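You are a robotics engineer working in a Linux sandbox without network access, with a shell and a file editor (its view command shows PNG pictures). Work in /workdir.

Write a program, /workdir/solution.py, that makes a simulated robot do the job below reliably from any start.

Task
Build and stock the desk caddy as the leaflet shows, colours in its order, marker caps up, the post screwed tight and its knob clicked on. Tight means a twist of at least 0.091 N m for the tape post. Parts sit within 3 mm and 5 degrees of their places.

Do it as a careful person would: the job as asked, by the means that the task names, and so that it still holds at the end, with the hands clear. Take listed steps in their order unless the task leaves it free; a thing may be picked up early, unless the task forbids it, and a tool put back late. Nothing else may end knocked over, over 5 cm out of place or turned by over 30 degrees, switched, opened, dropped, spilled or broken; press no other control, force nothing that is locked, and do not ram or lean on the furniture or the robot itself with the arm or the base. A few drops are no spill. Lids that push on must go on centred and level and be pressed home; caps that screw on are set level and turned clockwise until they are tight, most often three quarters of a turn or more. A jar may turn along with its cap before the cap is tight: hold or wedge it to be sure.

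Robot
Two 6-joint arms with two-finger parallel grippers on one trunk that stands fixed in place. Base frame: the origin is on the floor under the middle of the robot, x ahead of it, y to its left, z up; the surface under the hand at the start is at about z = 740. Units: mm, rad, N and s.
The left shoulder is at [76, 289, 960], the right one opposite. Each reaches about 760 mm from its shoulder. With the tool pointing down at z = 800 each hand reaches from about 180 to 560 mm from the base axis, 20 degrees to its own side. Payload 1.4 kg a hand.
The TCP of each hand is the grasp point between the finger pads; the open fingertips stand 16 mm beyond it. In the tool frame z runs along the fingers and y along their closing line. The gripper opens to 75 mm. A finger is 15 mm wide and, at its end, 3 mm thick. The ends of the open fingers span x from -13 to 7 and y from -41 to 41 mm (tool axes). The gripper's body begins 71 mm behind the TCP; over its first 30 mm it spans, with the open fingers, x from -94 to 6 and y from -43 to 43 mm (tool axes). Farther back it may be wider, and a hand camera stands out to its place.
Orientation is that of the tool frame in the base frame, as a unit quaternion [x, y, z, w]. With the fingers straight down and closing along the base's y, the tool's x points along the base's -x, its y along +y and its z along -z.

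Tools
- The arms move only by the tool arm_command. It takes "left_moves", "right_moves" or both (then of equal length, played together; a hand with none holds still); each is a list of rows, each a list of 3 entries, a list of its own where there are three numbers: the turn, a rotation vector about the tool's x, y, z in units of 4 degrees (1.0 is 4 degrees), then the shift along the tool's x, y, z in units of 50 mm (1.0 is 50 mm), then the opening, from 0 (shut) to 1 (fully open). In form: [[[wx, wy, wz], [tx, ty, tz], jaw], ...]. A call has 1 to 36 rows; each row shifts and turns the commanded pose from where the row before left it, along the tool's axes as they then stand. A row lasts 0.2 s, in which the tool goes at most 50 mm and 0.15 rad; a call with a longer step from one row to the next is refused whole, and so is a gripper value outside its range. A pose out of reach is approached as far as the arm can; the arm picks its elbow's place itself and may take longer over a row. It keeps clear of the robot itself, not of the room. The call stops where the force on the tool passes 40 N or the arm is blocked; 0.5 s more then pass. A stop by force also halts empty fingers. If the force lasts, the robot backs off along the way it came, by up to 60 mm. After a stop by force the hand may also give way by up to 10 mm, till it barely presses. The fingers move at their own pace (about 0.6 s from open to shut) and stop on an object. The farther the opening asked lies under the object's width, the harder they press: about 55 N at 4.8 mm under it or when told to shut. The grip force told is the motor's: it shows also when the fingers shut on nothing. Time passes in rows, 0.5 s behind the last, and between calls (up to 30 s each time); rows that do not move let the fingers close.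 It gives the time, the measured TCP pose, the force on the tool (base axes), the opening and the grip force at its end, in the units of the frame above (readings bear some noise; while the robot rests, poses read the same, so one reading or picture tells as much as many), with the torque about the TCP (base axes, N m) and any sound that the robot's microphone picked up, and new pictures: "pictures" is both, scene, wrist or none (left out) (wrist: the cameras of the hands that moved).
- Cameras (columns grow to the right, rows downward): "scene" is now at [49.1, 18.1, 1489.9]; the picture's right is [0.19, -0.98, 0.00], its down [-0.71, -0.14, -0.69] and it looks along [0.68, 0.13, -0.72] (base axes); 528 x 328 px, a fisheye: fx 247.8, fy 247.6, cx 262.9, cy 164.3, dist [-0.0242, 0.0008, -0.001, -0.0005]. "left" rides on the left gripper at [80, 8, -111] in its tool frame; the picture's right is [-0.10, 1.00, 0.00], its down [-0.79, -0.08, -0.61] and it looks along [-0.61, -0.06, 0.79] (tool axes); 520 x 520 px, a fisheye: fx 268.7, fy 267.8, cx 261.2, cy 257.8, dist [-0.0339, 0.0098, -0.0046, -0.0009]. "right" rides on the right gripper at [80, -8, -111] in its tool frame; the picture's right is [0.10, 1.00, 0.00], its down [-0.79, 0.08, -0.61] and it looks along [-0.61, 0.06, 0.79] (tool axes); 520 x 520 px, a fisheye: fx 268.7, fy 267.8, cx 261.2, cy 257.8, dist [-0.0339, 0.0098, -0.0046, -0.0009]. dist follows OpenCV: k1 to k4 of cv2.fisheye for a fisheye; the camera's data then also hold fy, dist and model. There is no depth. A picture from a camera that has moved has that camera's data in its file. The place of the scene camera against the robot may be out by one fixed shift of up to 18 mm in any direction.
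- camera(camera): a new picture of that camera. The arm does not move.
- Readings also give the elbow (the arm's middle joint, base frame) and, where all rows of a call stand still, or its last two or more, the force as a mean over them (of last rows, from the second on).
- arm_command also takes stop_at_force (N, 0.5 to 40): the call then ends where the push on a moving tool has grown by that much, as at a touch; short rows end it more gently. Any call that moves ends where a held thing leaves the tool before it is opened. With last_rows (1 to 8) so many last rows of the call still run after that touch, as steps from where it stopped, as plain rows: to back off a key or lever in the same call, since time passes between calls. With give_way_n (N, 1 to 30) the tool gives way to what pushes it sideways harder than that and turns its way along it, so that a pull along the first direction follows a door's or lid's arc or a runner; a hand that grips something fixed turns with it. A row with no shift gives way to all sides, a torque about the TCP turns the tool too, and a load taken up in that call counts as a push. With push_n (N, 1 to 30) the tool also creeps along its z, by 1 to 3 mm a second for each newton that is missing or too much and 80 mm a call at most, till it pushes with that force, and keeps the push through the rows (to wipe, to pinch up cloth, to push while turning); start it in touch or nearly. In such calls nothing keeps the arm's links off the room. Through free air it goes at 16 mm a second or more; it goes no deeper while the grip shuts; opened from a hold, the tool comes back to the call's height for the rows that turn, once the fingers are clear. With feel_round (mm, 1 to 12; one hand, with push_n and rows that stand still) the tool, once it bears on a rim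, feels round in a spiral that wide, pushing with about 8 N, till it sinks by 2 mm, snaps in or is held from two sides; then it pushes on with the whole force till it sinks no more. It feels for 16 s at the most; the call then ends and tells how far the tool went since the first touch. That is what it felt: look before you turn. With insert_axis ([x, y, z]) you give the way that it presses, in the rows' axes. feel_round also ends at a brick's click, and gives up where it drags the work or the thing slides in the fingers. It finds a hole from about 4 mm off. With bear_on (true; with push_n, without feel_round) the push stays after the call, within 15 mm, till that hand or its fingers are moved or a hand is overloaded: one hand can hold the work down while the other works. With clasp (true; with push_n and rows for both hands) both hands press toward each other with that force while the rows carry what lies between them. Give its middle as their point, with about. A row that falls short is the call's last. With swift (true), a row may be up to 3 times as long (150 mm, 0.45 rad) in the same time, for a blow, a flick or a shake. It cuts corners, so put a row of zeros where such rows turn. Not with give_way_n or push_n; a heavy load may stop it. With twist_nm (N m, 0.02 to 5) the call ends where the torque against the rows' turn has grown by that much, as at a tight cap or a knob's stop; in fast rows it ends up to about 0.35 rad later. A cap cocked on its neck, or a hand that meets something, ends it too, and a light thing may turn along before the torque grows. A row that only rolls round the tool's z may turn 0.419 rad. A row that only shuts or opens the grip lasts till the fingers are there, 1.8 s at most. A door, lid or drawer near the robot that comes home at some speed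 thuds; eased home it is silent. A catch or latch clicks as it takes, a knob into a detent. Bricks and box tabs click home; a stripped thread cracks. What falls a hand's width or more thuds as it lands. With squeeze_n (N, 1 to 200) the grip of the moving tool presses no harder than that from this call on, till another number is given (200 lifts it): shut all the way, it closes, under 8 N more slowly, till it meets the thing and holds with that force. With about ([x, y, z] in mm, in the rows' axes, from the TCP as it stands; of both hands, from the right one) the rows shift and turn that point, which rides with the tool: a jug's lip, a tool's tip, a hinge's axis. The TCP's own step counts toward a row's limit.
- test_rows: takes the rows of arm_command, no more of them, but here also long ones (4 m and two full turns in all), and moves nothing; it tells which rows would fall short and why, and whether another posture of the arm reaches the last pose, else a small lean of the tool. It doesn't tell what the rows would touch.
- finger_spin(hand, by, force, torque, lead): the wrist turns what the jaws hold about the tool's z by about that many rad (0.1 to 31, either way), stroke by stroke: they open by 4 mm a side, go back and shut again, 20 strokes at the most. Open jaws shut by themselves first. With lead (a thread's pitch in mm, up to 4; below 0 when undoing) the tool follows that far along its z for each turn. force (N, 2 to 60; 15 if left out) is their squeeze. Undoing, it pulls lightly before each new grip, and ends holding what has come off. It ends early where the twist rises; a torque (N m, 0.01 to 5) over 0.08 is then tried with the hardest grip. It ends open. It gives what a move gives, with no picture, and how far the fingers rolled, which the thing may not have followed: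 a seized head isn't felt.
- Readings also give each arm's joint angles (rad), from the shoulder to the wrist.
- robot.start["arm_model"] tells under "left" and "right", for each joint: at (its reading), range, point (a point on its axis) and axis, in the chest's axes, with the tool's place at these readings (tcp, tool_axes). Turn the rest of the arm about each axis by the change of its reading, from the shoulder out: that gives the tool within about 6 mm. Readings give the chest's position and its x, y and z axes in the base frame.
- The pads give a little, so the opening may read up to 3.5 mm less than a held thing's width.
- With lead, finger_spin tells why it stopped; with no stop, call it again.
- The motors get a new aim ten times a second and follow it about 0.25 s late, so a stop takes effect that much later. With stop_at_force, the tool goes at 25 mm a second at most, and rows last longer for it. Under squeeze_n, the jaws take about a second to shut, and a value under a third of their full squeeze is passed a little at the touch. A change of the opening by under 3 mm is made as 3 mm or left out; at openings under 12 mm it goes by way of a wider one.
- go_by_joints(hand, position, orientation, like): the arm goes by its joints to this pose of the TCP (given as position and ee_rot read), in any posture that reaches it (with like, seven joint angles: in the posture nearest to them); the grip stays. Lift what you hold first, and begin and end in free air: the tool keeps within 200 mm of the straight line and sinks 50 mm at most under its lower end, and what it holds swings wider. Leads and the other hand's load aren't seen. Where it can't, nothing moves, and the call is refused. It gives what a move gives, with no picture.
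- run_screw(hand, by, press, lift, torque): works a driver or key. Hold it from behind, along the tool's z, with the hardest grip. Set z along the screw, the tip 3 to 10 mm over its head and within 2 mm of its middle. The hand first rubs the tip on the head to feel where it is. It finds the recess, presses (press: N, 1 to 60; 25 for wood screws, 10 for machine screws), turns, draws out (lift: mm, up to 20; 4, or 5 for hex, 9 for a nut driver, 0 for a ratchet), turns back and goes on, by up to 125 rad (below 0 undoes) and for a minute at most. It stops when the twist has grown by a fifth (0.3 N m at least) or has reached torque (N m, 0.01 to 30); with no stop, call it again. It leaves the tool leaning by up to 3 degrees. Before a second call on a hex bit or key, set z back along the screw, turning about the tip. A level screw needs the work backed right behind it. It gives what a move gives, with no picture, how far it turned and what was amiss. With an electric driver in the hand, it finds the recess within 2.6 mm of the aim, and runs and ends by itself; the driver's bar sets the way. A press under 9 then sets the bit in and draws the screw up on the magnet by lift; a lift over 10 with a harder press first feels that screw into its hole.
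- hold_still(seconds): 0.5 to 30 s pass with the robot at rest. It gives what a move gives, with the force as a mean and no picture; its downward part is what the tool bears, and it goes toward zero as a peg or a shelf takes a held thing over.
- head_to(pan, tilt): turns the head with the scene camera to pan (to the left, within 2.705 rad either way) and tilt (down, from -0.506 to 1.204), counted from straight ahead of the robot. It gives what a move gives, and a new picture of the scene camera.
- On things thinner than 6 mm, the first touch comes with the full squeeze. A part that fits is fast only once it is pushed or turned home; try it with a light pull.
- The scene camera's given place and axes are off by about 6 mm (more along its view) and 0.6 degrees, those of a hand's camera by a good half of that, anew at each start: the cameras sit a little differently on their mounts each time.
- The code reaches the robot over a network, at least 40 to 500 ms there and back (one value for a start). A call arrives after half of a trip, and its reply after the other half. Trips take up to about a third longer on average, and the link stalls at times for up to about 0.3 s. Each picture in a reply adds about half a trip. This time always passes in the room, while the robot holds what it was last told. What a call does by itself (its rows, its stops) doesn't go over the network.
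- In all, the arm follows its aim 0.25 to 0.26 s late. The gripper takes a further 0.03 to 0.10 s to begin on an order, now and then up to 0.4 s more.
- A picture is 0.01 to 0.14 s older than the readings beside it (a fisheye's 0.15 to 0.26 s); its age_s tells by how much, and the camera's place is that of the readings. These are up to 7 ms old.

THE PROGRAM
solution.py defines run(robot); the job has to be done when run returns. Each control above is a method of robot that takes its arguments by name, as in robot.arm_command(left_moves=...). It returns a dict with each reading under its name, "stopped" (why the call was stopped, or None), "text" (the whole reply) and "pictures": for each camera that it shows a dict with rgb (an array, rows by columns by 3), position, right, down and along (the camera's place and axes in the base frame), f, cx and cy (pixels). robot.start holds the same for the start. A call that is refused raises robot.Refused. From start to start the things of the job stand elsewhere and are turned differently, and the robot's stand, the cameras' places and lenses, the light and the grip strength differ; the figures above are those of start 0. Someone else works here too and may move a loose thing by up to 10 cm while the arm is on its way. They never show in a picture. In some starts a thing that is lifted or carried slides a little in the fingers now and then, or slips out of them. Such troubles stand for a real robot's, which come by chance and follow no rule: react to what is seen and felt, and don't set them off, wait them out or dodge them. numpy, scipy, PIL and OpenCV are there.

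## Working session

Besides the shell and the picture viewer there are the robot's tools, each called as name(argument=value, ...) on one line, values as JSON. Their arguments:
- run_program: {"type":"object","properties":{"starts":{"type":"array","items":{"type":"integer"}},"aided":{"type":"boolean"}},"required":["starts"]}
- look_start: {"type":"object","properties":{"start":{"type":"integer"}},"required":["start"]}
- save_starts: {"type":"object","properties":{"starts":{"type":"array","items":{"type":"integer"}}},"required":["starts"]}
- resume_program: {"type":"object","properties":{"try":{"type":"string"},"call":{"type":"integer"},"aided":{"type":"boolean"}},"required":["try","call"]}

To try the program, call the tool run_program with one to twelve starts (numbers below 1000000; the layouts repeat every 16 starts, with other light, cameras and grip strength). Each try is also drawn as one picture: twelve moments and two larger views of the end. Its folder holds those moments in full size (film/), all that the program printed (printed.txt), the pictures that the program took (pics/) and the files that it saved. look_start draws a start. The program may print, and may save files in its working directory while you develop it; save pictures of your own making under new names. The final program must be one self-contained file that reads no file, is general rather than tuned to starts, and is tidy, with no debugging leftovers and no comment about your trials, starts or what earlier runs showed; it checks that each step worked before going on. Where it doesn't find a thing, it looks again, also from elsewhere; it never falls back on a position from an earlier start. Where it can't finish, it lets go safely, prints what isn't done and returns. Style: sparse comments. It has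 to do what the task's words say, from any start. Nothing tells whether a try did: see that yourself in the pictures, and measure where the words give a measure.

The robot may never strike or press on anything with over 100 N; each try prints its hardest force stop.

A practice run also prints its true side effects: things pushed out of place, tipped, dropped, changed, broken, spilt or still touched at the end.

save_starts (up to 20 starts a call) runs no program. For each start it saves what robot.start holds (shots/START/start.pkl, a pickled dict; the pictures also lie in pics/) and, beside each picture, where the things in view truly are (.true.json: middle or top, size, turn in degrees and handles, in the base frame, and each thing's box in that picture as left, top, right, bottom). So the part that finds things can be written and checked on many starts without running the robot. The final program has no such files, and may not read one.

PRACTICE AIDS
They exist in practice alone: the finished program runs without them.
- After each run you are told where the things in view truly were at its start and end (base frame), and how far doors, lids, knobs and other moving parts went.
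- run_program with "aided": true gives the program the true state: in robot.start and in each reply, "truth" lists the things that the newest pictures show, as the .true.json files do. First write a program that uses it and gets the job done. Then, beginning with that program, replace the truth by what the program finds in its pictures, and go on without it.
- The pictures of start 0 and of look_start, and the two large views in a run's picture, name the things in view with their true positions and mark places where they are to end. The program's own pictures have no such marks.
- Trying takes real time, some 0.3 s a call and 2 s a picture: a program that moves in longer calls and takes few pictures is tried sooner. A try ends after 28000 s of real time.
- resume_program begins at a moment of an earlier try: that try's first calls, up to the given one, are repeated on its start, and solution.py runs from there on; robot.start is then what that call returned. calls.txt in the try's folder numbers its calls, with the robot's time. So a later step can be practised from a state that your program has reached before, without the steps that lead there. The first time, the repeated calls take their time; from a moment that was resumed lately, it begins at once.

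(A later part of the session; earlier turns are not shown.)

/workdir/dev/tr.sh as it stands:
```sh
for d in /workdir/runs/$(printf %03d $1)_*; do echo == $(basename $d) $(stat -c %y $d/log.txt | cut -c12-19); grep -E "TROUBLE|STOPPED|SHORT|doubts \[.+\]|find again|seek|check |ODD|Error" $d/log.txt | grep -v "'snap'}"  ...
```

run_program(starts=[400,401,402,403,404,405,406,407,409,410,411,413], aided=true)

```text
start 400: the program ran to its end; ended at 1771 s after 806 calls; force stops 0; side effects: none; picture: runs/052_start400/film.png
truly, at the start (base frame, mm): caddy base middle [405.0, -30.0, 753.0], turned -88.0 degrees; long caddy wall middle [249.0, -31.0, 772.0], turned -103.0 degrees; long caddy wall middle [290.0, -40.0, 772.0], turned -103.0 degrees; caddy cross wall middle [461.0, 276.0, 777.0], turned -4.0 degrees; caddy cross wall middle [459.0, 238.0, 777.0], turned -4.0 degrees; caddy cross wall middle [456.0, 200.0, 777.0], turned -4.0 degrees; caddy cross wall middle [454.0, 162.0, 777.0], turned -4.0 degrees; marker plate middle [402.0, 345.0, 748.0], turned 175.0 degrees; red felt marker middle [480.0, -366.0, 805.0], turned -90.0 degrees; blue felt marker middle [480.0, -274.0, 805.0], turned -90.0 degrees; green felt marker middle [480.0, -320.0, 805.0], turned -90.0 degrees; yellow memo block middle [327.0, -243.0, 779.0], turned 116.0 degrees; pink memo block middle [298.0, 149.0, 779.0], turned -121.0 degrees; purple tape roll middle [396.0, -462.0, 747.0], turned 147.0 degrees; orange tape roll middle [396.0, -242.0, 747.0], turned -128.0 degrees; black tape roll middle [314.0, -467.0, 747.0], turned 156.0 degrees
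truly, at the end (base frame, mm): caddy base middle [403.0, -32.0, 753.0], turned -89.0 degrees; long caddy wall middle [377.0, 5.0, 775.0], turned -89.0 degrees; long caddy wall middle [427.0, 6.0, 775.0], turned -89.0 degrees; caddy cross wall middle [404.0, -76.0, 787.0], turned 1.0 degrees; caddy cross wall middle [401.0, 29.0, 787.0], turned 1.0 degrees; caddy cross wall middle [401.0, 58.0, 787.0], turned 1.0 degrees; caddy cross wall middle [400.0, 87.0, 787.0], turned 1.0 degrees; marker plate middle [402.0, -24.0, 806.0], turned 91.0 degrees; red felt marker middle [402.0, 9.0, 816.0], turned 2.0 degrees; blue felt marker middle [403.0, -23.0, 816.0], turned 31.0 degrees; green felt marker middle [402.0, -56.0, 816.0], turned -29.0 degrees; yellow memo block middle [399.0, 72.0, 793.0], turned -89.0 degrees; pink memo block middle [401.0, 45.0, 793.0], turned 91.0 degrees; purple tape roll middle [405.0, -138.0, 761.0], turned 99.0 degrees; orange tape roll middle [405.0, -138.0, 776.0], turned -100.0 degrees; black tape roll middle [405.0, -138.0, 791.0], turned 111.0 degrees
The caddy is built and stocked.

start 401: the program ran to its end; ended at 1606 s after 805 calls; force stops 0; side effects: none; picture: runs/052_start401/film.png
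truly, at the start (base frame, mm): caddy base middle [481.0, 1.0, 753.0], turned -80.0 degrees; long caddy wall middle [297.0, -19.0, 772.0], turned -94.0 degrees; long caddy wall middle [339.0, -22.0, 772.0], turned -94.0 degrees; caddy cross wall middle [566.0, 337.0, 777.0], turned -3.0 degrees; caddy cross wall middle [564.0, 299.0, 777.0], turned -3.0 degrees; caddy cross wall middle [562.0, 261.0, 777.0], turned -3.0 degrees; caddy cross wall middle [560.0, 224.0, 777.0], turned -3.0 degrees; marker plate middle [412.0, 301.0, 748.0], turned -134.0 degrees; red felt marker middle [580.0, -332.0, 805.0], turned -83.0 degrees; blue felt marker middle [569.0, -241.0, 805.0], turned -83.0 degrees; green felt marker middle [574.0, -287.0, 805.0], turned -83.0 degrees; yellow memo block middle [359.0, 166.0, 779.0], turned 26.0 degrees; pink memo block middle [533.0, 424.0, 779.0], turned -16.0 degrees; purple tape roll middle [317.0, -311.0, 747.0], turned 131.0 degrees; orange tape roll middle [372.0, -419.0, 747.0], turned 98.0 degrees; black tape roll middle [410.0, -351.0, 747.0], turned -91.0 degrees
truly, at the end (base frame, mm): caddy base middle [475.0, -3.0, 753.0], turned -83.0 degrees; long caddy wall middle [446.0, 31.0, 775.0], turned -83.0 degrees; long caddy wall middle [495.0, 37.0, 776.0], turned -83.0 degrees; caddy cross wall middle [461.0, 116.0, 787.0], turned 7.0 degrees; caddy cross wall middle [464.0, 86.0, 787.0], turned 7.0 degrees; caddy cross wall middle [468.0, 58.0, 787.0], turned 7.0 degrees; caddy cross wall middle [480.0, -47.0, 787.0], turned 7.0 degrees; marker plate middle [474.0, 5.0, 806.0], turned 97.0 degrees; red felt marker middle [470.0, 37.0, 815.0], turned -7.0 degrees; blue felt marker middle [474.0, 5.0, 815.0], turned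 -8.0 degrees; green felt marker middle [479.0, -26.0, 815.0], turned -8.0 degrees; yellow memo block middle [462.0, 103.0, 793.0], turned -83.0 degrees; pink memo block middle [465.0, 73.0, 793.0], turned -83.0 degrees; purple tape roll middle [487.0, -109.0, 761.0], turned 14.0 degrees; orange tape roll middle [487.0, -109.0, 776.0], turned 30.0 degrees; black tape roll middle [488.0, -108.0, 791.0], turned 18.0 degrees
The caddy is built and stocked.

start 402: the program ran to its end; ended at 3183 s after 1291 calls; force stops 0; side effects: none; picture: runs/052_start402/film.png
truly, at the start (base frame, mm): caddy base middle [425.0, -135.0, 753.0], turned -87.0 degrees; long caddy wall middle [258.0, -142.0, 772.0], turned -106.0 degrees; long caddy wall middle [299.0, -154.0, 772.0], turned -106.0 degrees; caddy cross wall middle [443.0, 231.0, 777.0], turned -2.0 degrees; caddy cross wall middle [441.0, 193.0, 777.0], turned -2.0 degrees; caddy cross wall middle [439.0, 155.0, 777.0], turned -2.0 degrees; caddy cross wall middle [438.0, 117.0, 777.0], turned -2.0 degrees; marker plate middle [264.0, 151.0, 748.0], turned 106.0 degrees; red felt marker middle [438.0, -428.0, 805.0], turned -93.0 degrees; blue felt marker middle [443.0, -336.0, 805.0], turned -93.0 degrees; green felt marker middle [440.0, -382.0, 805.0], turned -93.0 degrees; yellow memo block middle [268.0, 318.0, 779.0], turned 156.0 degrees; pink memo block middle [536.0, 304.0, 779.0], turned 8.0 degrees; purple tape roll middle [210.0, -386.0, 747.0], turned -43.0 degrees; orange tape roll middle [281.0, -314.0, 747.0], turned 179.0 degrees; black tape roll middle [300.0, -515.0, 747.0], turned -139.0 degrees
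truly, at the end (base frame, mm): caddy base middle [422.0, -138.0, 753.0], turned -88.0 degrees; long caddy wall middle [396.0, -101.0, 775.0], turned -88.0 degrees; long caddy wall middle [446.0, -99.0, 775.0], turned -88.0 degrees; caddy cross wall middle [423.0, -181.0, 787.0], turned -178.0 degrees; caddy cross wall middle [420.0, -77.0, 787.0], turned 2.0 degrees; caddy cross wall middle [419.0, -47.0, 787.0], turned 2.0 degrees; caddy cross wall middle [418.0, -19.0, 787.0], turned 2.0 degrees; marker plate middle [422.0, -129.0, 806.0], turned 92.0 degrees; red felt marker middle [421.0, -97.0, 815.0], turned 77.0 degrees; blue felt marker middle [422.0, -129.0, 815.0], turned -88.0 degrees; green felt marker middle [422.0, -161.0, 815.0], turned 91.0 degrees; yellow memo block middle [417.0, -34.0, 793.0], turned 92.0 degrees; pink memo block middle [418.0, -61.0, 793.0], turned -88.0 degrees; purple tape roll middle [425.0, -244.0, 761.0], turned -74.0 degrees; orange tape roll middle [425.0, -243.0, 776.0], turned -169.0 degrees; black tape roll middle [425.0, -243.0, 791.0], turned -31.0 degrees
Giving up: the purple roll is nowhere to be seen
Not done: purple roll

start 403: the program ran to its end; ended at 1585 s after 776 calls; force stops 0; side effects: none; picture: runs/052_start403/film.png
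truly, at the start (base frame, mm): caddy base middle [529.0, 76.0, 753.0], turned -104.0 degrees; long caddy wall middle [336.0, 41.0, 772.0], turned -72.0 degrees; long caddy wall middle [376.0, 54.0, 772.0], turned -72.0 degrees; caddy cross wall middle [493.0, 395.0, 777.0], turned 7.0 degrees; caddy cross wall middle [498.0, 357.0, 777.0], turned 7.0 degrees; caddy cross wall middle [503.0, 319.0, 777.0], turned 7.0 degrees; caddy cross wall middle [507.0, 281.0, 777.0], turned 7.0 degrees; marker plate middle [375.0, 381.0, 748.0], turned -77.0 degrees; red felt marker middle [558.0, -208.0, 805.0], turned -93.0 degrees; blue felt marker middle [563.0, -116.0, 805.0], turned -93.0 degrees; green felt marker middle [561.0, -162.0, 805.0], turned -93.0 degrees; yellow memo block middle [542.0, 464.0, 779.0], turned 6.0 degrees; pink memo block middle [390.0, 278.0, 779.0], turned -154.0 degrees; purple tape roll middle [476.0, -136.0, 747.0], turned 105.0 degrees; orange tape roll middle [379.0, -117.0, 747.0], turned 34.0 degrees; black tape roll middle [545.0, -336.0, 747.0], turned -42.0 degrees
truly, at the end (base frame, mm): caddy base middle [536.0, 75.0, 753.0], turned -106.0 degrees; long caddy wall middle [522.0, 118.0, 775.0], turned -106.0 degrees; long caddy wall middle [571.0, 104.0, 776.0], turned -106.0 degrees; caddy cross wall middle [523.0, 32.0, 787.0], turned -16.0 degrees; caddy cross wall middle [553.0, 134.0, 787.0], turned -16.0 degrees; caddy cross wall middle [561.0, 162.0, 787.0], turned -16.0 degrees; caddy cross wall middle [569.0, 189.0, 787.0], turned -16.0 degrees; marker plate middle [540.0, 84.0, 806.0], turned -106.0 degrees; red felt marker middle [548.0, 114.0, 816.0], turned -108.0 degrees; blue felt marker middle [539.0, 84.0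, 816.0], turned -121.0 degrees; green felt marker middle [531.0, 53.0, 816.0], turned -122.0 degrees; yellow memo block middle [564.0, 175.0, 793.0], turned -106.0 degrees; pink memo block middle [556.0, 148.0, 793.0], turned -107.0 degrees; purple tape roll middle [505.0, -26.0, 761.0], turned 56.0 degrees; orange tape roll middle [506.0, -26.0, 776.0], turned 59.0 degrees; black tape roll middle [507.0, -26.0, 791.0], turned -13.0 degrees
The caddy is built and stocked.

start 404: the program ran to its end; ended at 1588 s after 815 calls; force stops 0; side effects: none; picture: runs/052_start404/film.png
truly, at the start (base frame, mm): caddy base middle [473.0, 23.0, 753.0], turned -76.0 degrees; long caddy wall middle [305.0, 50.0, 772.0], turned -84.0 degrees; long caddy wall middle [346.0, 55.0, 772.0], turned -84.0 degrees; caddy cross wall middle [499.0, 388.0, 777.0], turned 4.0 degrees; caddy cross wall middle [502.0, 350.0, 777.0], turned 4.0 degrees; caddy cross wall middle [505.0, 312.0, 777.0], turned 4.0 degrees; caddy cross wall middle [507.0, 275.0, 777.0], turned 4.0 degrees; marker plate middle [329.0, 331.0, 748.0], turned -155.0 degrees; red felt marker middle [499.0, -262.0, 805.0], turned -97.0 degrees; blue felt marker middle [511.0, -171.0, 805.0], turned -97.0 degrees; green felt marker middle [505.0, -216.0, 805.0], turned -97.0 degrees; yellow memo block middle [600.0, 333.0, 779.0], turned 58.0 degrees; pink memo block middle [323.0, 201.0, 779.0], turned 88.0 degrees; purple tape roll middle [724.0, -217.0, 747.0], turned 99.0 degrees; orange tape roll middle [375.0, -244.0, 747.0], turned -53.0 degrees; black tape roll middle [275.0, -138.0, 747.0], turned -121.0 degrees
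truly, at the end (base frame, mm): caddy base middle [470.0, 20.0, 753.0], turned -77.0 degrees; long caddy wall middle [438.0, 51.0, 776.0], turned -77.0 degrees; long caddy wall middle [486.0, 62.0, 775.0], turned -77.0 degrees; caddy cross wall middle [480.0, -23.0, 787.0], turned 13.0 degrees; caddy cross wall middle [457.0, 80.0, 787.0], turned 13.0 degrees; caddy cross wall middle [451.0, 108.0, 787.0], turned 13.0 degrees; caddy cross wall middle [444.0, 136.0, 787.0], turned 13.0 degrees; marker plate middle [469.0, 28.0, 806.0], turned 103.0 degrees; red felt marker middle [461.0, 60.0, 815.0], turned -138.0 degrees; blue felt marker middle [468.0, 29.0, 815.0], turned -152.0 degrees; green felt marker middle [476.0, -3.0, 815.0], turned -153.0 degrees; yellow memo block middle [446.0, 123.0, 793.0], turned -77.0 degrees; pink memo block middle [452.0, 95.0, 793.0], turned 103.0 degrees; purple tape roll middle [493.0, -84.0, 761.0], turned 111.0 degrees; orange tape roll middle [494.0, -83.0, 776.0], turned -40.0 degrees; black tape roll middle [493.0, -83.0, 791.0], turned -29.0 degrees
The caddy is built and stocked.

start 405: the program ran to its end; ended at 1748 s after 883 calls; force stops 0; side effects: none; picture: runs/052_start405/film.png
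truly, at the start (base frame, mm): caddy base middle [487.0, 33.0, 753.0], turned -83.0 degrees; long caddy wall middle [317.0, 101.0, 772.0], turned -96.0 degrees; long caddy wall middle [359.0, 96.0, 772.0], turned -96.0 degrees; caddy cross wall middle [560.0, 366.0, 777.0], turned 10.0 degrees; caddy cross wall middle [566.0, 328.0, 777.0], turned 10.0 degrees; caddy cross wall middle [573.0, 291.0, 777.0], turned 10.0 degrees; caddy cross wall middle [579.0, 254.0, 777.0], turned 10.0 degrees; marker plate middle [389.0, 292.0, 748.0], turned 51.0 degrees; red felt marker middle [411.0, -251.0, 805.0], turned -103.0 degrees; blue felt marker middle [432.0, -161.0, 805.0], turned -103.0 degrees; green felt marker middle [422.0, -206.0, 805.0], turned -103.0 degrees; yellow memo block middle [298.0, 263.0, 779.0], turned 20.0 degrees; pink memo block middle [323.0, 394.0, 779.0], turned 65.0 degrees; purple tape roll middle [397.0, -329.0, 747.0], turned 179.0 degrees; orange tape roll middle [590.0, -306.0, 747.0], turned 111.0 degrees; black tape roll middle [315.0, -243.0, 747.0], turned -81.0 degrees
truly, at the end (base frame, mm): caddy base middle [487.0, 33.0, 753.0], turned -83.0 degrees; long caddy wall middle [457.0, 67.0, 775.0], turned -83.0 degrees; long caddy wall middle [508.0, 73.0, 776.0], turned -83.0 degrees; caddy cross wall middle [473.0, 151.0, 787.0], turned 7.0 degrees; caddy cross wall middle [476.0, 122.0, 787.0], turned 7.0 degrees; caddy cross wall middle [480.0, 94.0, 787.0], turned 7.0 degrees; caddy cross wall middle [492.0, -11.0, 787.0], turned 7.0 degrees; marker plate middle [487.0, 41.0, 806.0], turned -83.0 degrees; red felt marker middle [483.0, 73.0, 816.0], turned -158.0 degrees; blue felt marker middle [486.0, 41.0, 816.0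], turned -158.0 degrees; green felt marker middle [491.0, 9.0, 816.0], turned -143.0 degrees; yellow memo block middle [473.0, 138.0, 793.0], turned -83.0 degrees; pink memo block middle [478.0, 108.0, 793.0], turned -83.0 degrees; purple tape roll middle [499.0, -72.0, 761.0], turned 97.0 degrees; orange tape roll middle [499.0, -72.0, 776.0], turned 138.0 degrees; black tape roll middle [499.0, -72.0, 791.0], turned 120.0 degrees
The caddy is built and stocked.

start 406: the program ran to its end; ended at 1542 s after 780 calls; force stops 0; side effects: none; picture: runs/052_start406/film.png
truly, at the start (base frame, mm): caddy base middle [485.0, 99.0, 753.0], turned -83.0 degrees; long caddy wall middle [290.0, 134.0, 772.0], turned -79.0 degrees; long caddy wall middle [331.0, 142.0, 772.0], turned -79.0 degrees; caddy cross wall middle [414.0, 409.0, 777.0], turned 27.0 degrees; caddy cross wall middle [431.0, 375.0, 777.0], turned 27.0 degrees; caddy cross wall middle [448.0, 341.0, 777.0], turned 27.0 degrees; caddy cross wall middle [466.0, 307.0, 777.0], turned 27.0 degrees; marker plate middle [290.0, 461.0, 748.0], turned -31.0 degrees; red felt marker middle [530.0, -216.0, 805.0], turned -90.0 degrees; blue felt marker middle [530.0, -124.0, 805.0], turned -90.0 degrees; green felt marker middle [530.0, -170.0, 805.0], turned -90.0 degrees; yellow memo block middle [310.0, 306.0, 779.0], turned -141.0 degrees; pink memo block middle [636.0, 432.0, 779.0], turned -93.0 degrees; purple tape roll middle [354.0, -86.0, 747.0], turned 179.0 degrees; orange tape roll middle [281.0, -94.0, 747.0], turned 48.0 degrees; black tape roll middle [656.0, -209.0, 747.0], turned -94.0 degrees
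truly, at the end (base frame, mm): caddy base middle [486.0, 97.0, 753.0], turned -84.0 degrees; long caddy wall middle [457.0, 132.0, 775.0], turned -84.0 degrees; caddy cross wall middle [492.0, 53.0, 787.0], turned 7.0 degrees; caddy cross wall middle [480.0, 158.0, 787.0], turned 7.0 degrees; caddy cross wall middle [476.0, 186.0, 787.0], turned 7.0 degrees; caddy cross wall middle [473.0, 215.0, 787.0], turned 7.0 degrees; marker plate middle [487.0, 107.0, 806.0], turned -83.0 degrees; red felt marker middle [483.0, 139.0, 816.0], turned 5.0 degrees; blue felt marker middle [486.0, 106.0, 816.0], turned -143.0 degrees; green felt marker middle [490.0, 76.0, 815.0], turned -158.0 degrees; yellow memo block middle [473.0, 201.0, 793.0], turned -83.0 degrees; pink memo block middle [477.0, 171.0, 793.0], turned -83.0 degrees; purple tape roll middle [499.0, -9.0, 761.0], turned -177.0 degrees; orange tape roll middle [499.0, -8.0, 776.0], turned -6.0 degrees; black tape roll middle [499.0, -9.0, 791.0], turned -134.0 degrees; white tape roll middle [498.0, -8.0, 806.0], turned -127.0 degrees
The caddy is built and stocked.

start 407: the program ran to its end; ended at 1823 s after 849 calls; force stops 0; side effects: none; picture: runs/052_start407/film.png
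truly, at the start (base frame, mm): caddy base middle [544.0, -81.0, 753.0], turned -87.0 degrees; long caddy wall middle [367.0, 44.0, 772.0], turned -98.0 degrees; long caddy wall middle [409.0, 38.0, 772.0], turned -98.0 degrees; caddy cross wall middle [549.0, 266.0, 777.0], turned -3.0 degrees; caddy cross wall middle [547.0, 228.0, 777.0], turned -3.0 degrees; caddy cross wall middle [545.0, 190.0, 777.0], turned -3.0 degrees; caddy cross wall middle [544.0, 152.0, 777.0], turned -3.0 degrees; marker plate middle [647.0, 325.0, 748.0], turned 90.0 degrees; red felt marker middle [551.0, -367.0, 805.0], turned -78.0 degrees; blue felt marker middle [532.0, -277.0, 805.0], turned -78.0 degrees; green felt marker middle [542.0, -322.0, 805.0], turned -78.0 degrees; yellow memo block middle [455.0, 193.0, 779.0], turned 136.0 degrees; pink memo block middle [305.0, 233.0, 779.0], turned -168.0 degrees; purple tape roll middle [313.0, -372.0, 747.0], turned 59.0 degrees; orange tape roll middle [426.0, -177.0, 747.0], turned -135.0 degrees; black tape roll middle [355.0, -293.0, 747.0], turned 63.0 degrees
truly, at the end (base frame, mm): caddy base middle [544.0, -78.0, 753.0], turned -88.0 degrees; long caddy wall middle [518.0, -42.0, 775.0], turned -88.0 degrees; long caddy wall middle [568.0, -40.0, 776.0], turned -88.0 degrees; caddy cross wall middle [547.0, -123.0, 787.0], turned -178.0 degrees; caddy cross wall middle [542.0, -18.0, 787.0], turned 2.0 degrees; caddy cross wall middle [541.0, 11.0, 787.0], turned 2.0 degrees; caddy cross wall middle [540.0, 40.0, 787.0], turned 2.0 degrees; marker plate middle [546.0, -69.0, 806.0], turned -88.0 degrees; red felt marker middle [544.0, -38.0, 816.0], turned 16.0 degrees; blue felt marker middle [545.0, -70.0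, 816.0], turned -12.0 degrees; green felt marker middle [547.0, -101.0, 815.0], turned -13.0 degrees; yellow memo block middle [539.0, 26.0, 793.0], turned 92.0 degrees; pink memo block middle [540.0, -5.0, 793.0], turned 92.0 degrees; purple tape roll middle [548.0, -185.0, 761.0], turned -13.0 degrees; orange tape roll middle [549.0, -185.0, 776.0], turned -174.0 degrees; black tape roll middle [549.0, -185.0, 791.0], turned -173.0 degrees
The caddy is built and stocked.

start 409: the program ran to its end; ended at 1609 s after 753 calls; force stops 0; side effects: none; picture: runs/052_start409/film.png
truly, at the start (base frame, mm): caddy base middle [493.0, 114.0, 753.0], turned -85.0 degrees; long caddy wall middle [310.0, 95.0, 772.0], turned -108.0 degrees; long caddy wall middle [350.0, 82.0, 772.0], turned -108.0 degrees; caddy cross wall middle [554.0, 414.0, 777.0], turned 15.0 degrees; caddy cross wall middle [564.0, 378.0, 777.0], turned 15.0 degrees; caddy cross wall middle [573.0, 341.0, 777.0], turned 15.0 degrees; caddy cross wall middle [583.0, 304.0, 777.0], turned 15.0 degrees; marker plate middle [351.0, 409.0, 748.0], turned -107.0 degrees; red felt marker middle [496.0, -246.0, 805.0], turned -101.0 degrees; blue felt marker middle [513.0, -156.0, 805.0], turned -101.0 degrees; green felt marker middle [505.0, -201.0, 805.0], turned -101.0 degrees; yellow memo block middle [280.0, 234.0, 779.0], turned 56.0 degrees; pink memo block middle [406.0, 296.0, 779.0], turned -2.0 degrees; purple tape roll middle [264.0, -151.0, 747.0], turned 111.0 degrees; orange tape roll middle [298.0, -239.0, 747.0], turned -26.0 degrees; black tape roll middle [333.0, -105.0, 747.0], turned 96.0 degrees
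truly, at the end (base frame, mm): caddy base middle [499.0, 105.0, 753.0], turned -83.0 degrees; long caddy wall middle [470.0, 140.0, 775.0], turned -83.0 degrees; caddy cross wall middle [492.0, 166.0, 787.0], turned 7.0 degrees; caddy cross wall middle [489.0, 195.0, 787.0], turned 7.0 degrees; caddy cross wall middle [486.0, 224.0, 787.0], turned 7.0 degrees; caddy cross wall middle [505.0, 62.0, 787.0], turned 7.0 degrees; marker plate middle [500.0, 115.0, 806.0], turned 97.0 degrees; red felt marker middle [496.0, 147.0, 816.0], turned -128.0 degrees; blue felt marker middle [500.0, 115.0, 816.0], turned -128.0 degrees; green felt marker middle [504.0, 83.0, 815.0], turned -143.0 degrees; yellow memo block middle [488.0, 210.0, 793.0], turned 97.0 degrees; pink memo block middle [489.0, 181.0, 793.0], turned -83.0 degrees; purple tape roll middle [512.0, -1.0, 761.0], turned 41.0 degrees; orange tape roll middle [512.0, 0.0, 776.0], turned -65.0 degrees; black tape roll middle [513.0, 0.0, 791.0], turned 102.0 degrees; white tape roll middle [511.0, 0.0, 806.0], turned 146.0 degrees
The caddy is built and stocked.

start 410: the program ran to its end; ended at 1941 s after 910 calls; force stops 0; side effects: none; picture: runs/052_start410/film.png
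truly, at the start (base frame, mm): caddy base middle [437.0, 44.0, 753.0], turned 84.0 degrees; long caddy wall middle [268.0, 89.0, 772.0], turned -97.0 degrees; long caddy wall middle [310.0, 83.0, 772.0], turned -97.0 degrees; caddy cross wall middle [461.0, 385.0, 777.0], turned 4.0 degrees; caddy cross wall middle [464.0, 347.0, 777.0], turned 4.0 degrees; caddy cross wall middle [466.0, 309.0, 777.0], turned 4.0 degrees; caddy cross wall middle [469.0, 271.0, 777.0], turned 4.0 degrees; marker plate middle [254.0, 288.0, 748.0], turned 47.0 degrees; red felt marker middle [426.0, -323.0, 805.0], turned -90.0 degrees; blue felt marker middle [425.0, -231.0, 805.0], turned -90.0 degrees; green felt marker middle [425.0, -277.0, 805.0], turned -90.0 degrees; yellow memo block middle [191.0, 102.0, 779.0], turned 175.0 degrees; pink memo block middle [295.0, 414.0, 779.0], turned -31.0 degrees; purple tape roll middle [341.0, -228.0, 747.0], turned 69.0 degrees; orange tape roll middle [328.0, -92.0, 747.0], turned 122.0 degrees; black tape roll middle [509.0, -352.0, 747.0], turned 114.0 degrees
truly, at the end (base frame, mm): caddy base middle [426.0, 53.0, 753.0], turned 81.0 degrees; long caddy wall middle [395.0, 20.0, 775.0], turned 81.0 degrees; long caddy wall middle [445.0, 12.0, 776.0], turned 81.0 degrees; caddy cross wall middle [432.0, 97.0, 787.0], turned -9.0 degrees; caddy cross wall middle [417.0, -7.0, 787.0], turned -9.0 degrees; caddy cross wall middle [412.0, -36.0, 787.0], turned -9.0 degrees; caddy cross wall middle [408.0, -65.0, 787.0], turned -9.0 degrees; marker plate middle [425.0, 46.0, 806.0], turned -99.0 degrees; red felt marker middle [420.0, 14.0, 816.0], turned -98.0 degrees; blue felt marker middle [425.0, 45.0, 816.0], turned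 -174.0 degrees; green felt marker middle [430.0, 77.0, 816.0], turned -114.0 degrees; yellow memo block middle [408.0, -50.0, 793.0], turned -98.0 degrees; pink memo block middle [413.0, -20.0, 793.0], turned -99.0 degrees; purple tape roll middle [441.0, 157.0, 761.0], turned 13.0 degrees; orange tape roll middle [441.0, 158.0, 776.0], turned -23.0 degrees; black tape roll middle [442.0, 158.0, 791.0], turned 112.0 degrees
The caddy is built and stocked.

start 411: the program ran to its end; ended at 1565 s after 834 calls; force stops 0; side effects: none; picture: runs/052_start411/film.png
truly, at the start (base frame, mm): caddy base middle [534.0, -22.0, 753.0], turned -93.0 degrees; long caddy wall middle [359.0, 13.0, 772.0], turned -100.0 degrees; long caddy wall middle [400.0, 5.0, 772.0], turned -100.0 degrees; caddy cross wall middle [581.0, 320.0, 777.0], turned -9.0 degrees; caddy cross wall middle [575.0, 283.0, 777.0], turned -9.0 degrees; caddy cross wall middle [569.0, 245.0, 777.0], turned -9.0 degrees; caddy cross wall middle [563.0, 207.0, 777.0], turned -9.0 degrees; marker plate middle [413.0, 336.0, 748.0], turned -29.0 degrees; red felt marker middle [544.0, -382.0, 805.0], turned -88.0 degrees; blue felt marker middle [541.0, -290.0, 805.0], turned -88.0 degrees; green felt marker middle [543.0, -336.0, 805.0], turned -88.0 degrees; yellow memo block middle [361.0, 223.0, 779.0], turned 83.0 degrees; pink memo block middle [301.0, 333.0, 779.0], turned 121.0 degrees; purple tape roll middle [462.0, -374.0, 747.0], turned -65.0 degrees; orange tape roll middle [315.0, -313.0, 747.0], turned 59.0 degrees; black tape roll middle [320.0, -436.0, 747.0], turned 131.0 degrees
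truly, at the end (base frame, mm): caddy base middle [529.0, -21.0, 753.0], turned -96.0 degrees; long caddy wall middle [558.0, 13.0, 776.0], turned -95.0 degrees; long caddy wall middle [508.0, 18.0, 775.0], turned -95.0 degrees; caddy cross wall middle [540.0, 97.0, 787.0], turned -5.0 degrees; caddy cross wall middle [538.0, 68.0, 787.0], turned -5.0 degrees; caddy cross wall middle [535.0, 39.0, 787.0], turned -6.0 degrees; caddy cross wall middle [525.0, -65.0, 787.0], turned -6.0 degrees; marker plate middle [530.0, -13.0, 806.0], turned -96.0 degrees; red felt marker middle [534.0, 19.0, 816.0], turned -5.0 degrees; blue felt marker middle [530.0, -13.0, 815.0], turned -20.0 degrees; green felt marker middle [527.0, -45.0, 816.0], turned -20.0 degrees; yellow memo block middle [537.0, 83.0, 793.0], turned 85.0 degrees; pink memo block middle [535.0, 54.0, 793.0], turned 85.0 degrees; purple tape roll middle [520.0, -127.0, 761.0], turned 123.0 degrees; orange tape roll middle [519.0, -127.0, 776.0], turned -25.0 degrees; black tape roll middle [518.0, -127.0, 791.0], turned 50.0 degrees
The caddy is built and stocked.

start 413: the program ran to its end; ended at 1765 s after 765 calls; force stops 0; side effects: none; picture: runs/052_start413/film.png
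truly, at the start (base frame, mm): caddy base middle [470.0, -36.0, 753.0], turned -95.0 degrees; long caddy wall middle [311.0, 0.0, 772.0], turned -105.0 degrees; long caddy wall middle [351.0, -11.0, 772.0], turned -105.0 degrees; caddy cross wall middle [506.0, 322.0, 777.0], turned -20.0 degrees; caddy cross wall middle [493.0, 286.0, 777.0], turned -20.0 degrees; caddy cross wall middle [480.0, 250.0, 777.0], turned -20.0 degrees; caddy cross wall middle [467.0, 215.0, 777.0], turned -20.0 degrees; marker plate middle [304.0, 196.0, 748.0], turned 120.0 degrees; red felt marker middle [500.0, -315.0, 805.0], turned -84.0 degrees; blue felt marker middle [491.0, -223.0, 805.0], turned -84.0 degrees; green felt marker middle [496.0, -269.0, 805.0], turned -84.0 degrees; yellow memo block middle [327.0, 391.0, 779.0], turned 177.0 degrees; pink memo block middle [471.0, 137.0, 779.0], turned 93.0 degrees; purple tape roll middle [435.0, -416.0, 747.0], turned 69.0 degrees; orange tape roll middle [346.0, -177.0, 747.0], turned 179.0 degrees; black tape roll middle [275.0, -279.0, 747.0], turned 70.0 degrees
truly, at the end (base frame, mm): caddy base middle [469.0, -37.0, 753.0], turned -96.0 degrees; long caddy wall middle [448.0, 4.0, 775.0], turned -96.0 degrees; long caddy wall middle [498.0, -2.0, 775.0], turned -96.0 degrees; caddy cross wall middle [482.0, 82.0, 787.0], turned -6.0 degrees; caddy cross wall middle [479.0, 53.0, 787.0], turned -6.0 degrees; caddy cross wall middle [476.0, 24.0, 787.0], turned -6.0 degrees; caddy cross wall middle [464.0, -81.0, 787.0], turned -6.0 degrees; marker plate middle [470.0, -29.0, 806.0], turned 84.0 degrees; red felt marker middle [473.0, 3.0, 816.0], turned -20.0 degrees; blue felt marker middle [470.0, -29.0,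 816.0], turned 23.0 degrees; green felt marker middle [466.0, -61.0, 816.0], turned -36.0 degrees; yellow memo block middle [480.0, 68.0, 793.0], turned -96.0 degrees; pink memo block middle [477.0, 40.0, 793.0], turned 84.0 degrees; purple tape roll middle [458.0, -143.0, 761.0], turned 79.0 degrees; orange tape roll middle [458.0, -142.0, 776.0], turned 114.0 degrees; black tape roll middle [459.0, -142.0, 791.0], turned 19.0 degrees
The caddy is built and stocked.
```

```bash
cd /workdir/dev; bash tr.sh 52 8 170; grep -E "final|OFFSETS|doubts|errors" ../runs/052_start402/log.txt | cut -c1-330
```

```text
== 052_start400 09:34:30
[215] TROUBLE the post is not where it was
[230] find again post (0.3) (-0.0 1.0 -0.1 510.1 -0.0 -0.1 -1.0 -157.3 -1.0 -0.0 0.0 753.2)
[545] TROUBLE the orange roll is not where it was
[560] find again orange roll (0.6) (1.0 0.0 0.0 341.2 -0.0 1.0 0.0 -301.1 0.0 0.0 1.0 740.0)
== 052_start401 09:30:01
[511] TROUBLE the purple roll is not where it was
[530] find again purple roll (0.5) (1.0 -0.0 0.0 322.9 0.0 1.0 0.0 -232.2 0.0 0.0 1.0 740.0)
== 052_start402 09:54:57
[792] doubts ['purple roll']
[811] find again purple roll (0.1 0.1 0.1 0.1 0.1 0.1 0.1 0.1) False
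[844] find again purple roll (0.2) (0.1 1.0 0.1 253.5 -0.2 -0.1 1.0 550.5 1.0 -0.1 0.2 761.9)
[846] SHORT (2.4 13.9 10.2 -73.5 5.2 -12.1)
[846] TROUBLE the left hand was stopped on its way
[852] TROUBLE the purple roll is not where it was
[867] find again purple roll (0.1 0.1 0.1 0.1 0.1 0.1 0.1 0.1 0.1 0.1 0.1 0.1 0.1 0.1 0.0 0.0 0.0 0.0 0.0 0.0 0.0) False
[900] find again purple roll (0.1 0.1 0.1 0.1 0.1 0.1 0.1 0.1 0.1 0.1 0.1 0.1 0.1 0.1 0.1 0.1 0.0 0.0 0.0 0.0 0.0 0.0 0.0 0.0 0.0 0.0) False
== 052_start403 09:31:48
[563] TROUBLE the white roll is not where it was
[578] find again white roll (0.5) (-1.0 -0.0 0.0 449.5 0.0 -1.0 0.0 -341.4 -0.0 0.0 1.0 740.0)
== 052_start404 09:32:31
[502] TROUBLE no free way for the right hand
[509] TROUBLE no hand can bring the purple roll
[524] find again purple roll (0.5) (-1.0 -0.0 0.0 722.0 0.0 -1.0 0.0 -215.3 0.0 0.0 1.0 740.0)
== 052_start405 09:35:17
[80] TROUBLE the long wall is not down in its groove
[589] TROUBLE the orange roll does not sit right
[662] TROUBLE the white roll does not sit right
== 052_start406 09:32:11
[533] TROUBLE no hand can bring the black roll
[548] find again black roll (0.3) (1.0 0.0 0.0 645.0 -0.0 1.0 0.0 -224.0 0.0 0.0 1.0 740.0)
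== 052_start407 09:35:15
[234] ODD {'stopped in row 7 (left hand)': 'the held thing left the tool; the commanded pose is now the measured one'}
[234] STOPPED stopped in row 7 (left hand): the held thing left the tool; the commanded pose is now the measured one
[234] TROUBLE the plate has slipped out of the hand
[250] find again plate (0.5) (0.4 -0.9 0.0 653.8 0.9 0.4 0.0 337.2 0.0 0.0 1.0 740.0)
== 052_start409 09:30:02
== 052_start410 09:36:23
[55] TROUBLE the long wall is not down in its groove
== 052_start411 09:31:18
[60] TROUBLE the long wall is not where it was
[77] find again long wall (0.3) (-0.1 1.0 0.0 565.5 -1.0 -0.1 -0.0 17.0 -0.0 -0.0 1.0 747.2)
[83] TROUBLE the long wall is not where it was
[100] find again long wall (0.2) (-0.2 1.0 0.0 403.2 -1.0 -0.2 -0.0 5.7 -0.0 -0.0 1.0 744.5)
[261] TROUBLE the right hand has met something
== 052_start413 09:34:22
[784] final long:0.61/0.1 cros:0.73/0.2 cros:0.87/0.2 cros:0.94/0.4 cros:0.92/0.5 plat:0.77/0.4 roll:0.42/0.3 roll:0.59/0.1 roll:0.85/0.2 roll:0.91/0.5 knob:0.78/1.0 memo:0.83/0.2 memo:0.87/0.2 mark:0.92/0.3 mark:0.99/0.3 mark:0.96/0.5
[789] final long:0.69/0.2 long:0.80/0.1 cros:0.96/0.6 cros:0.92/0.3 cros:1.00/0.3 cros:0.94/0.4 plat:0.97/0.2 roll:0.75/0.3 knob:1.00/0.3 memo:0.97/0.5 memo:0.94/0.4 mark:0.93/0.5 mark:0.91/0.3 mark:0.97/0.3
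[792] final long:0.61/0.0 long:0.77/0.3 cros:0.87/0.4 cros:0.99/0.5 cros:0.87/0.5 cros:0.88/0.4 plat:0.98/0.3 roll:0.87/0.3 roll:0.90/0.3 roll:0.97/0.3 roll:0.73/0.5 knob:0.97/0.8 memo:0.87/0.6 memo:0.92/0.6 mark:0.92/0.5 mark:0.85/0.6 mark:0.90/0.5
[792] OFFSETS (-0.1 0.1) (-0.1 -0.1) (-0.2 -0.1) (-0.2 0.0) (0.1 -0.0) (-0.4 0.2) (0.2 0.0) (-0.5 -0.2) (0.3 0.2) (-1.0 0.3) (-0.7 0.3) (-0.2 0.7) (-0.3 -0.2) (1.0 -1.3) (-1.6 -1.4) (-0.1 0.3) (-0.5 -0.3) (-0.4 -0.1)
[792] doubts ['purple roll']
[792] errors (0.1 0.1) (0.1 0.0) (0.5 0.1) (0.6 0.0) (0.5 0.0) (0.9 0.2) (0.2 0.4) (2.1 0.4) (1.4 0.8) (1.2 0.7) (1.0 0.5) (0.6 0.3) (1.6 0.5) (2.2 0.3) (1.4 0.3) (1.4 0.2) (1.3 0.2)
```

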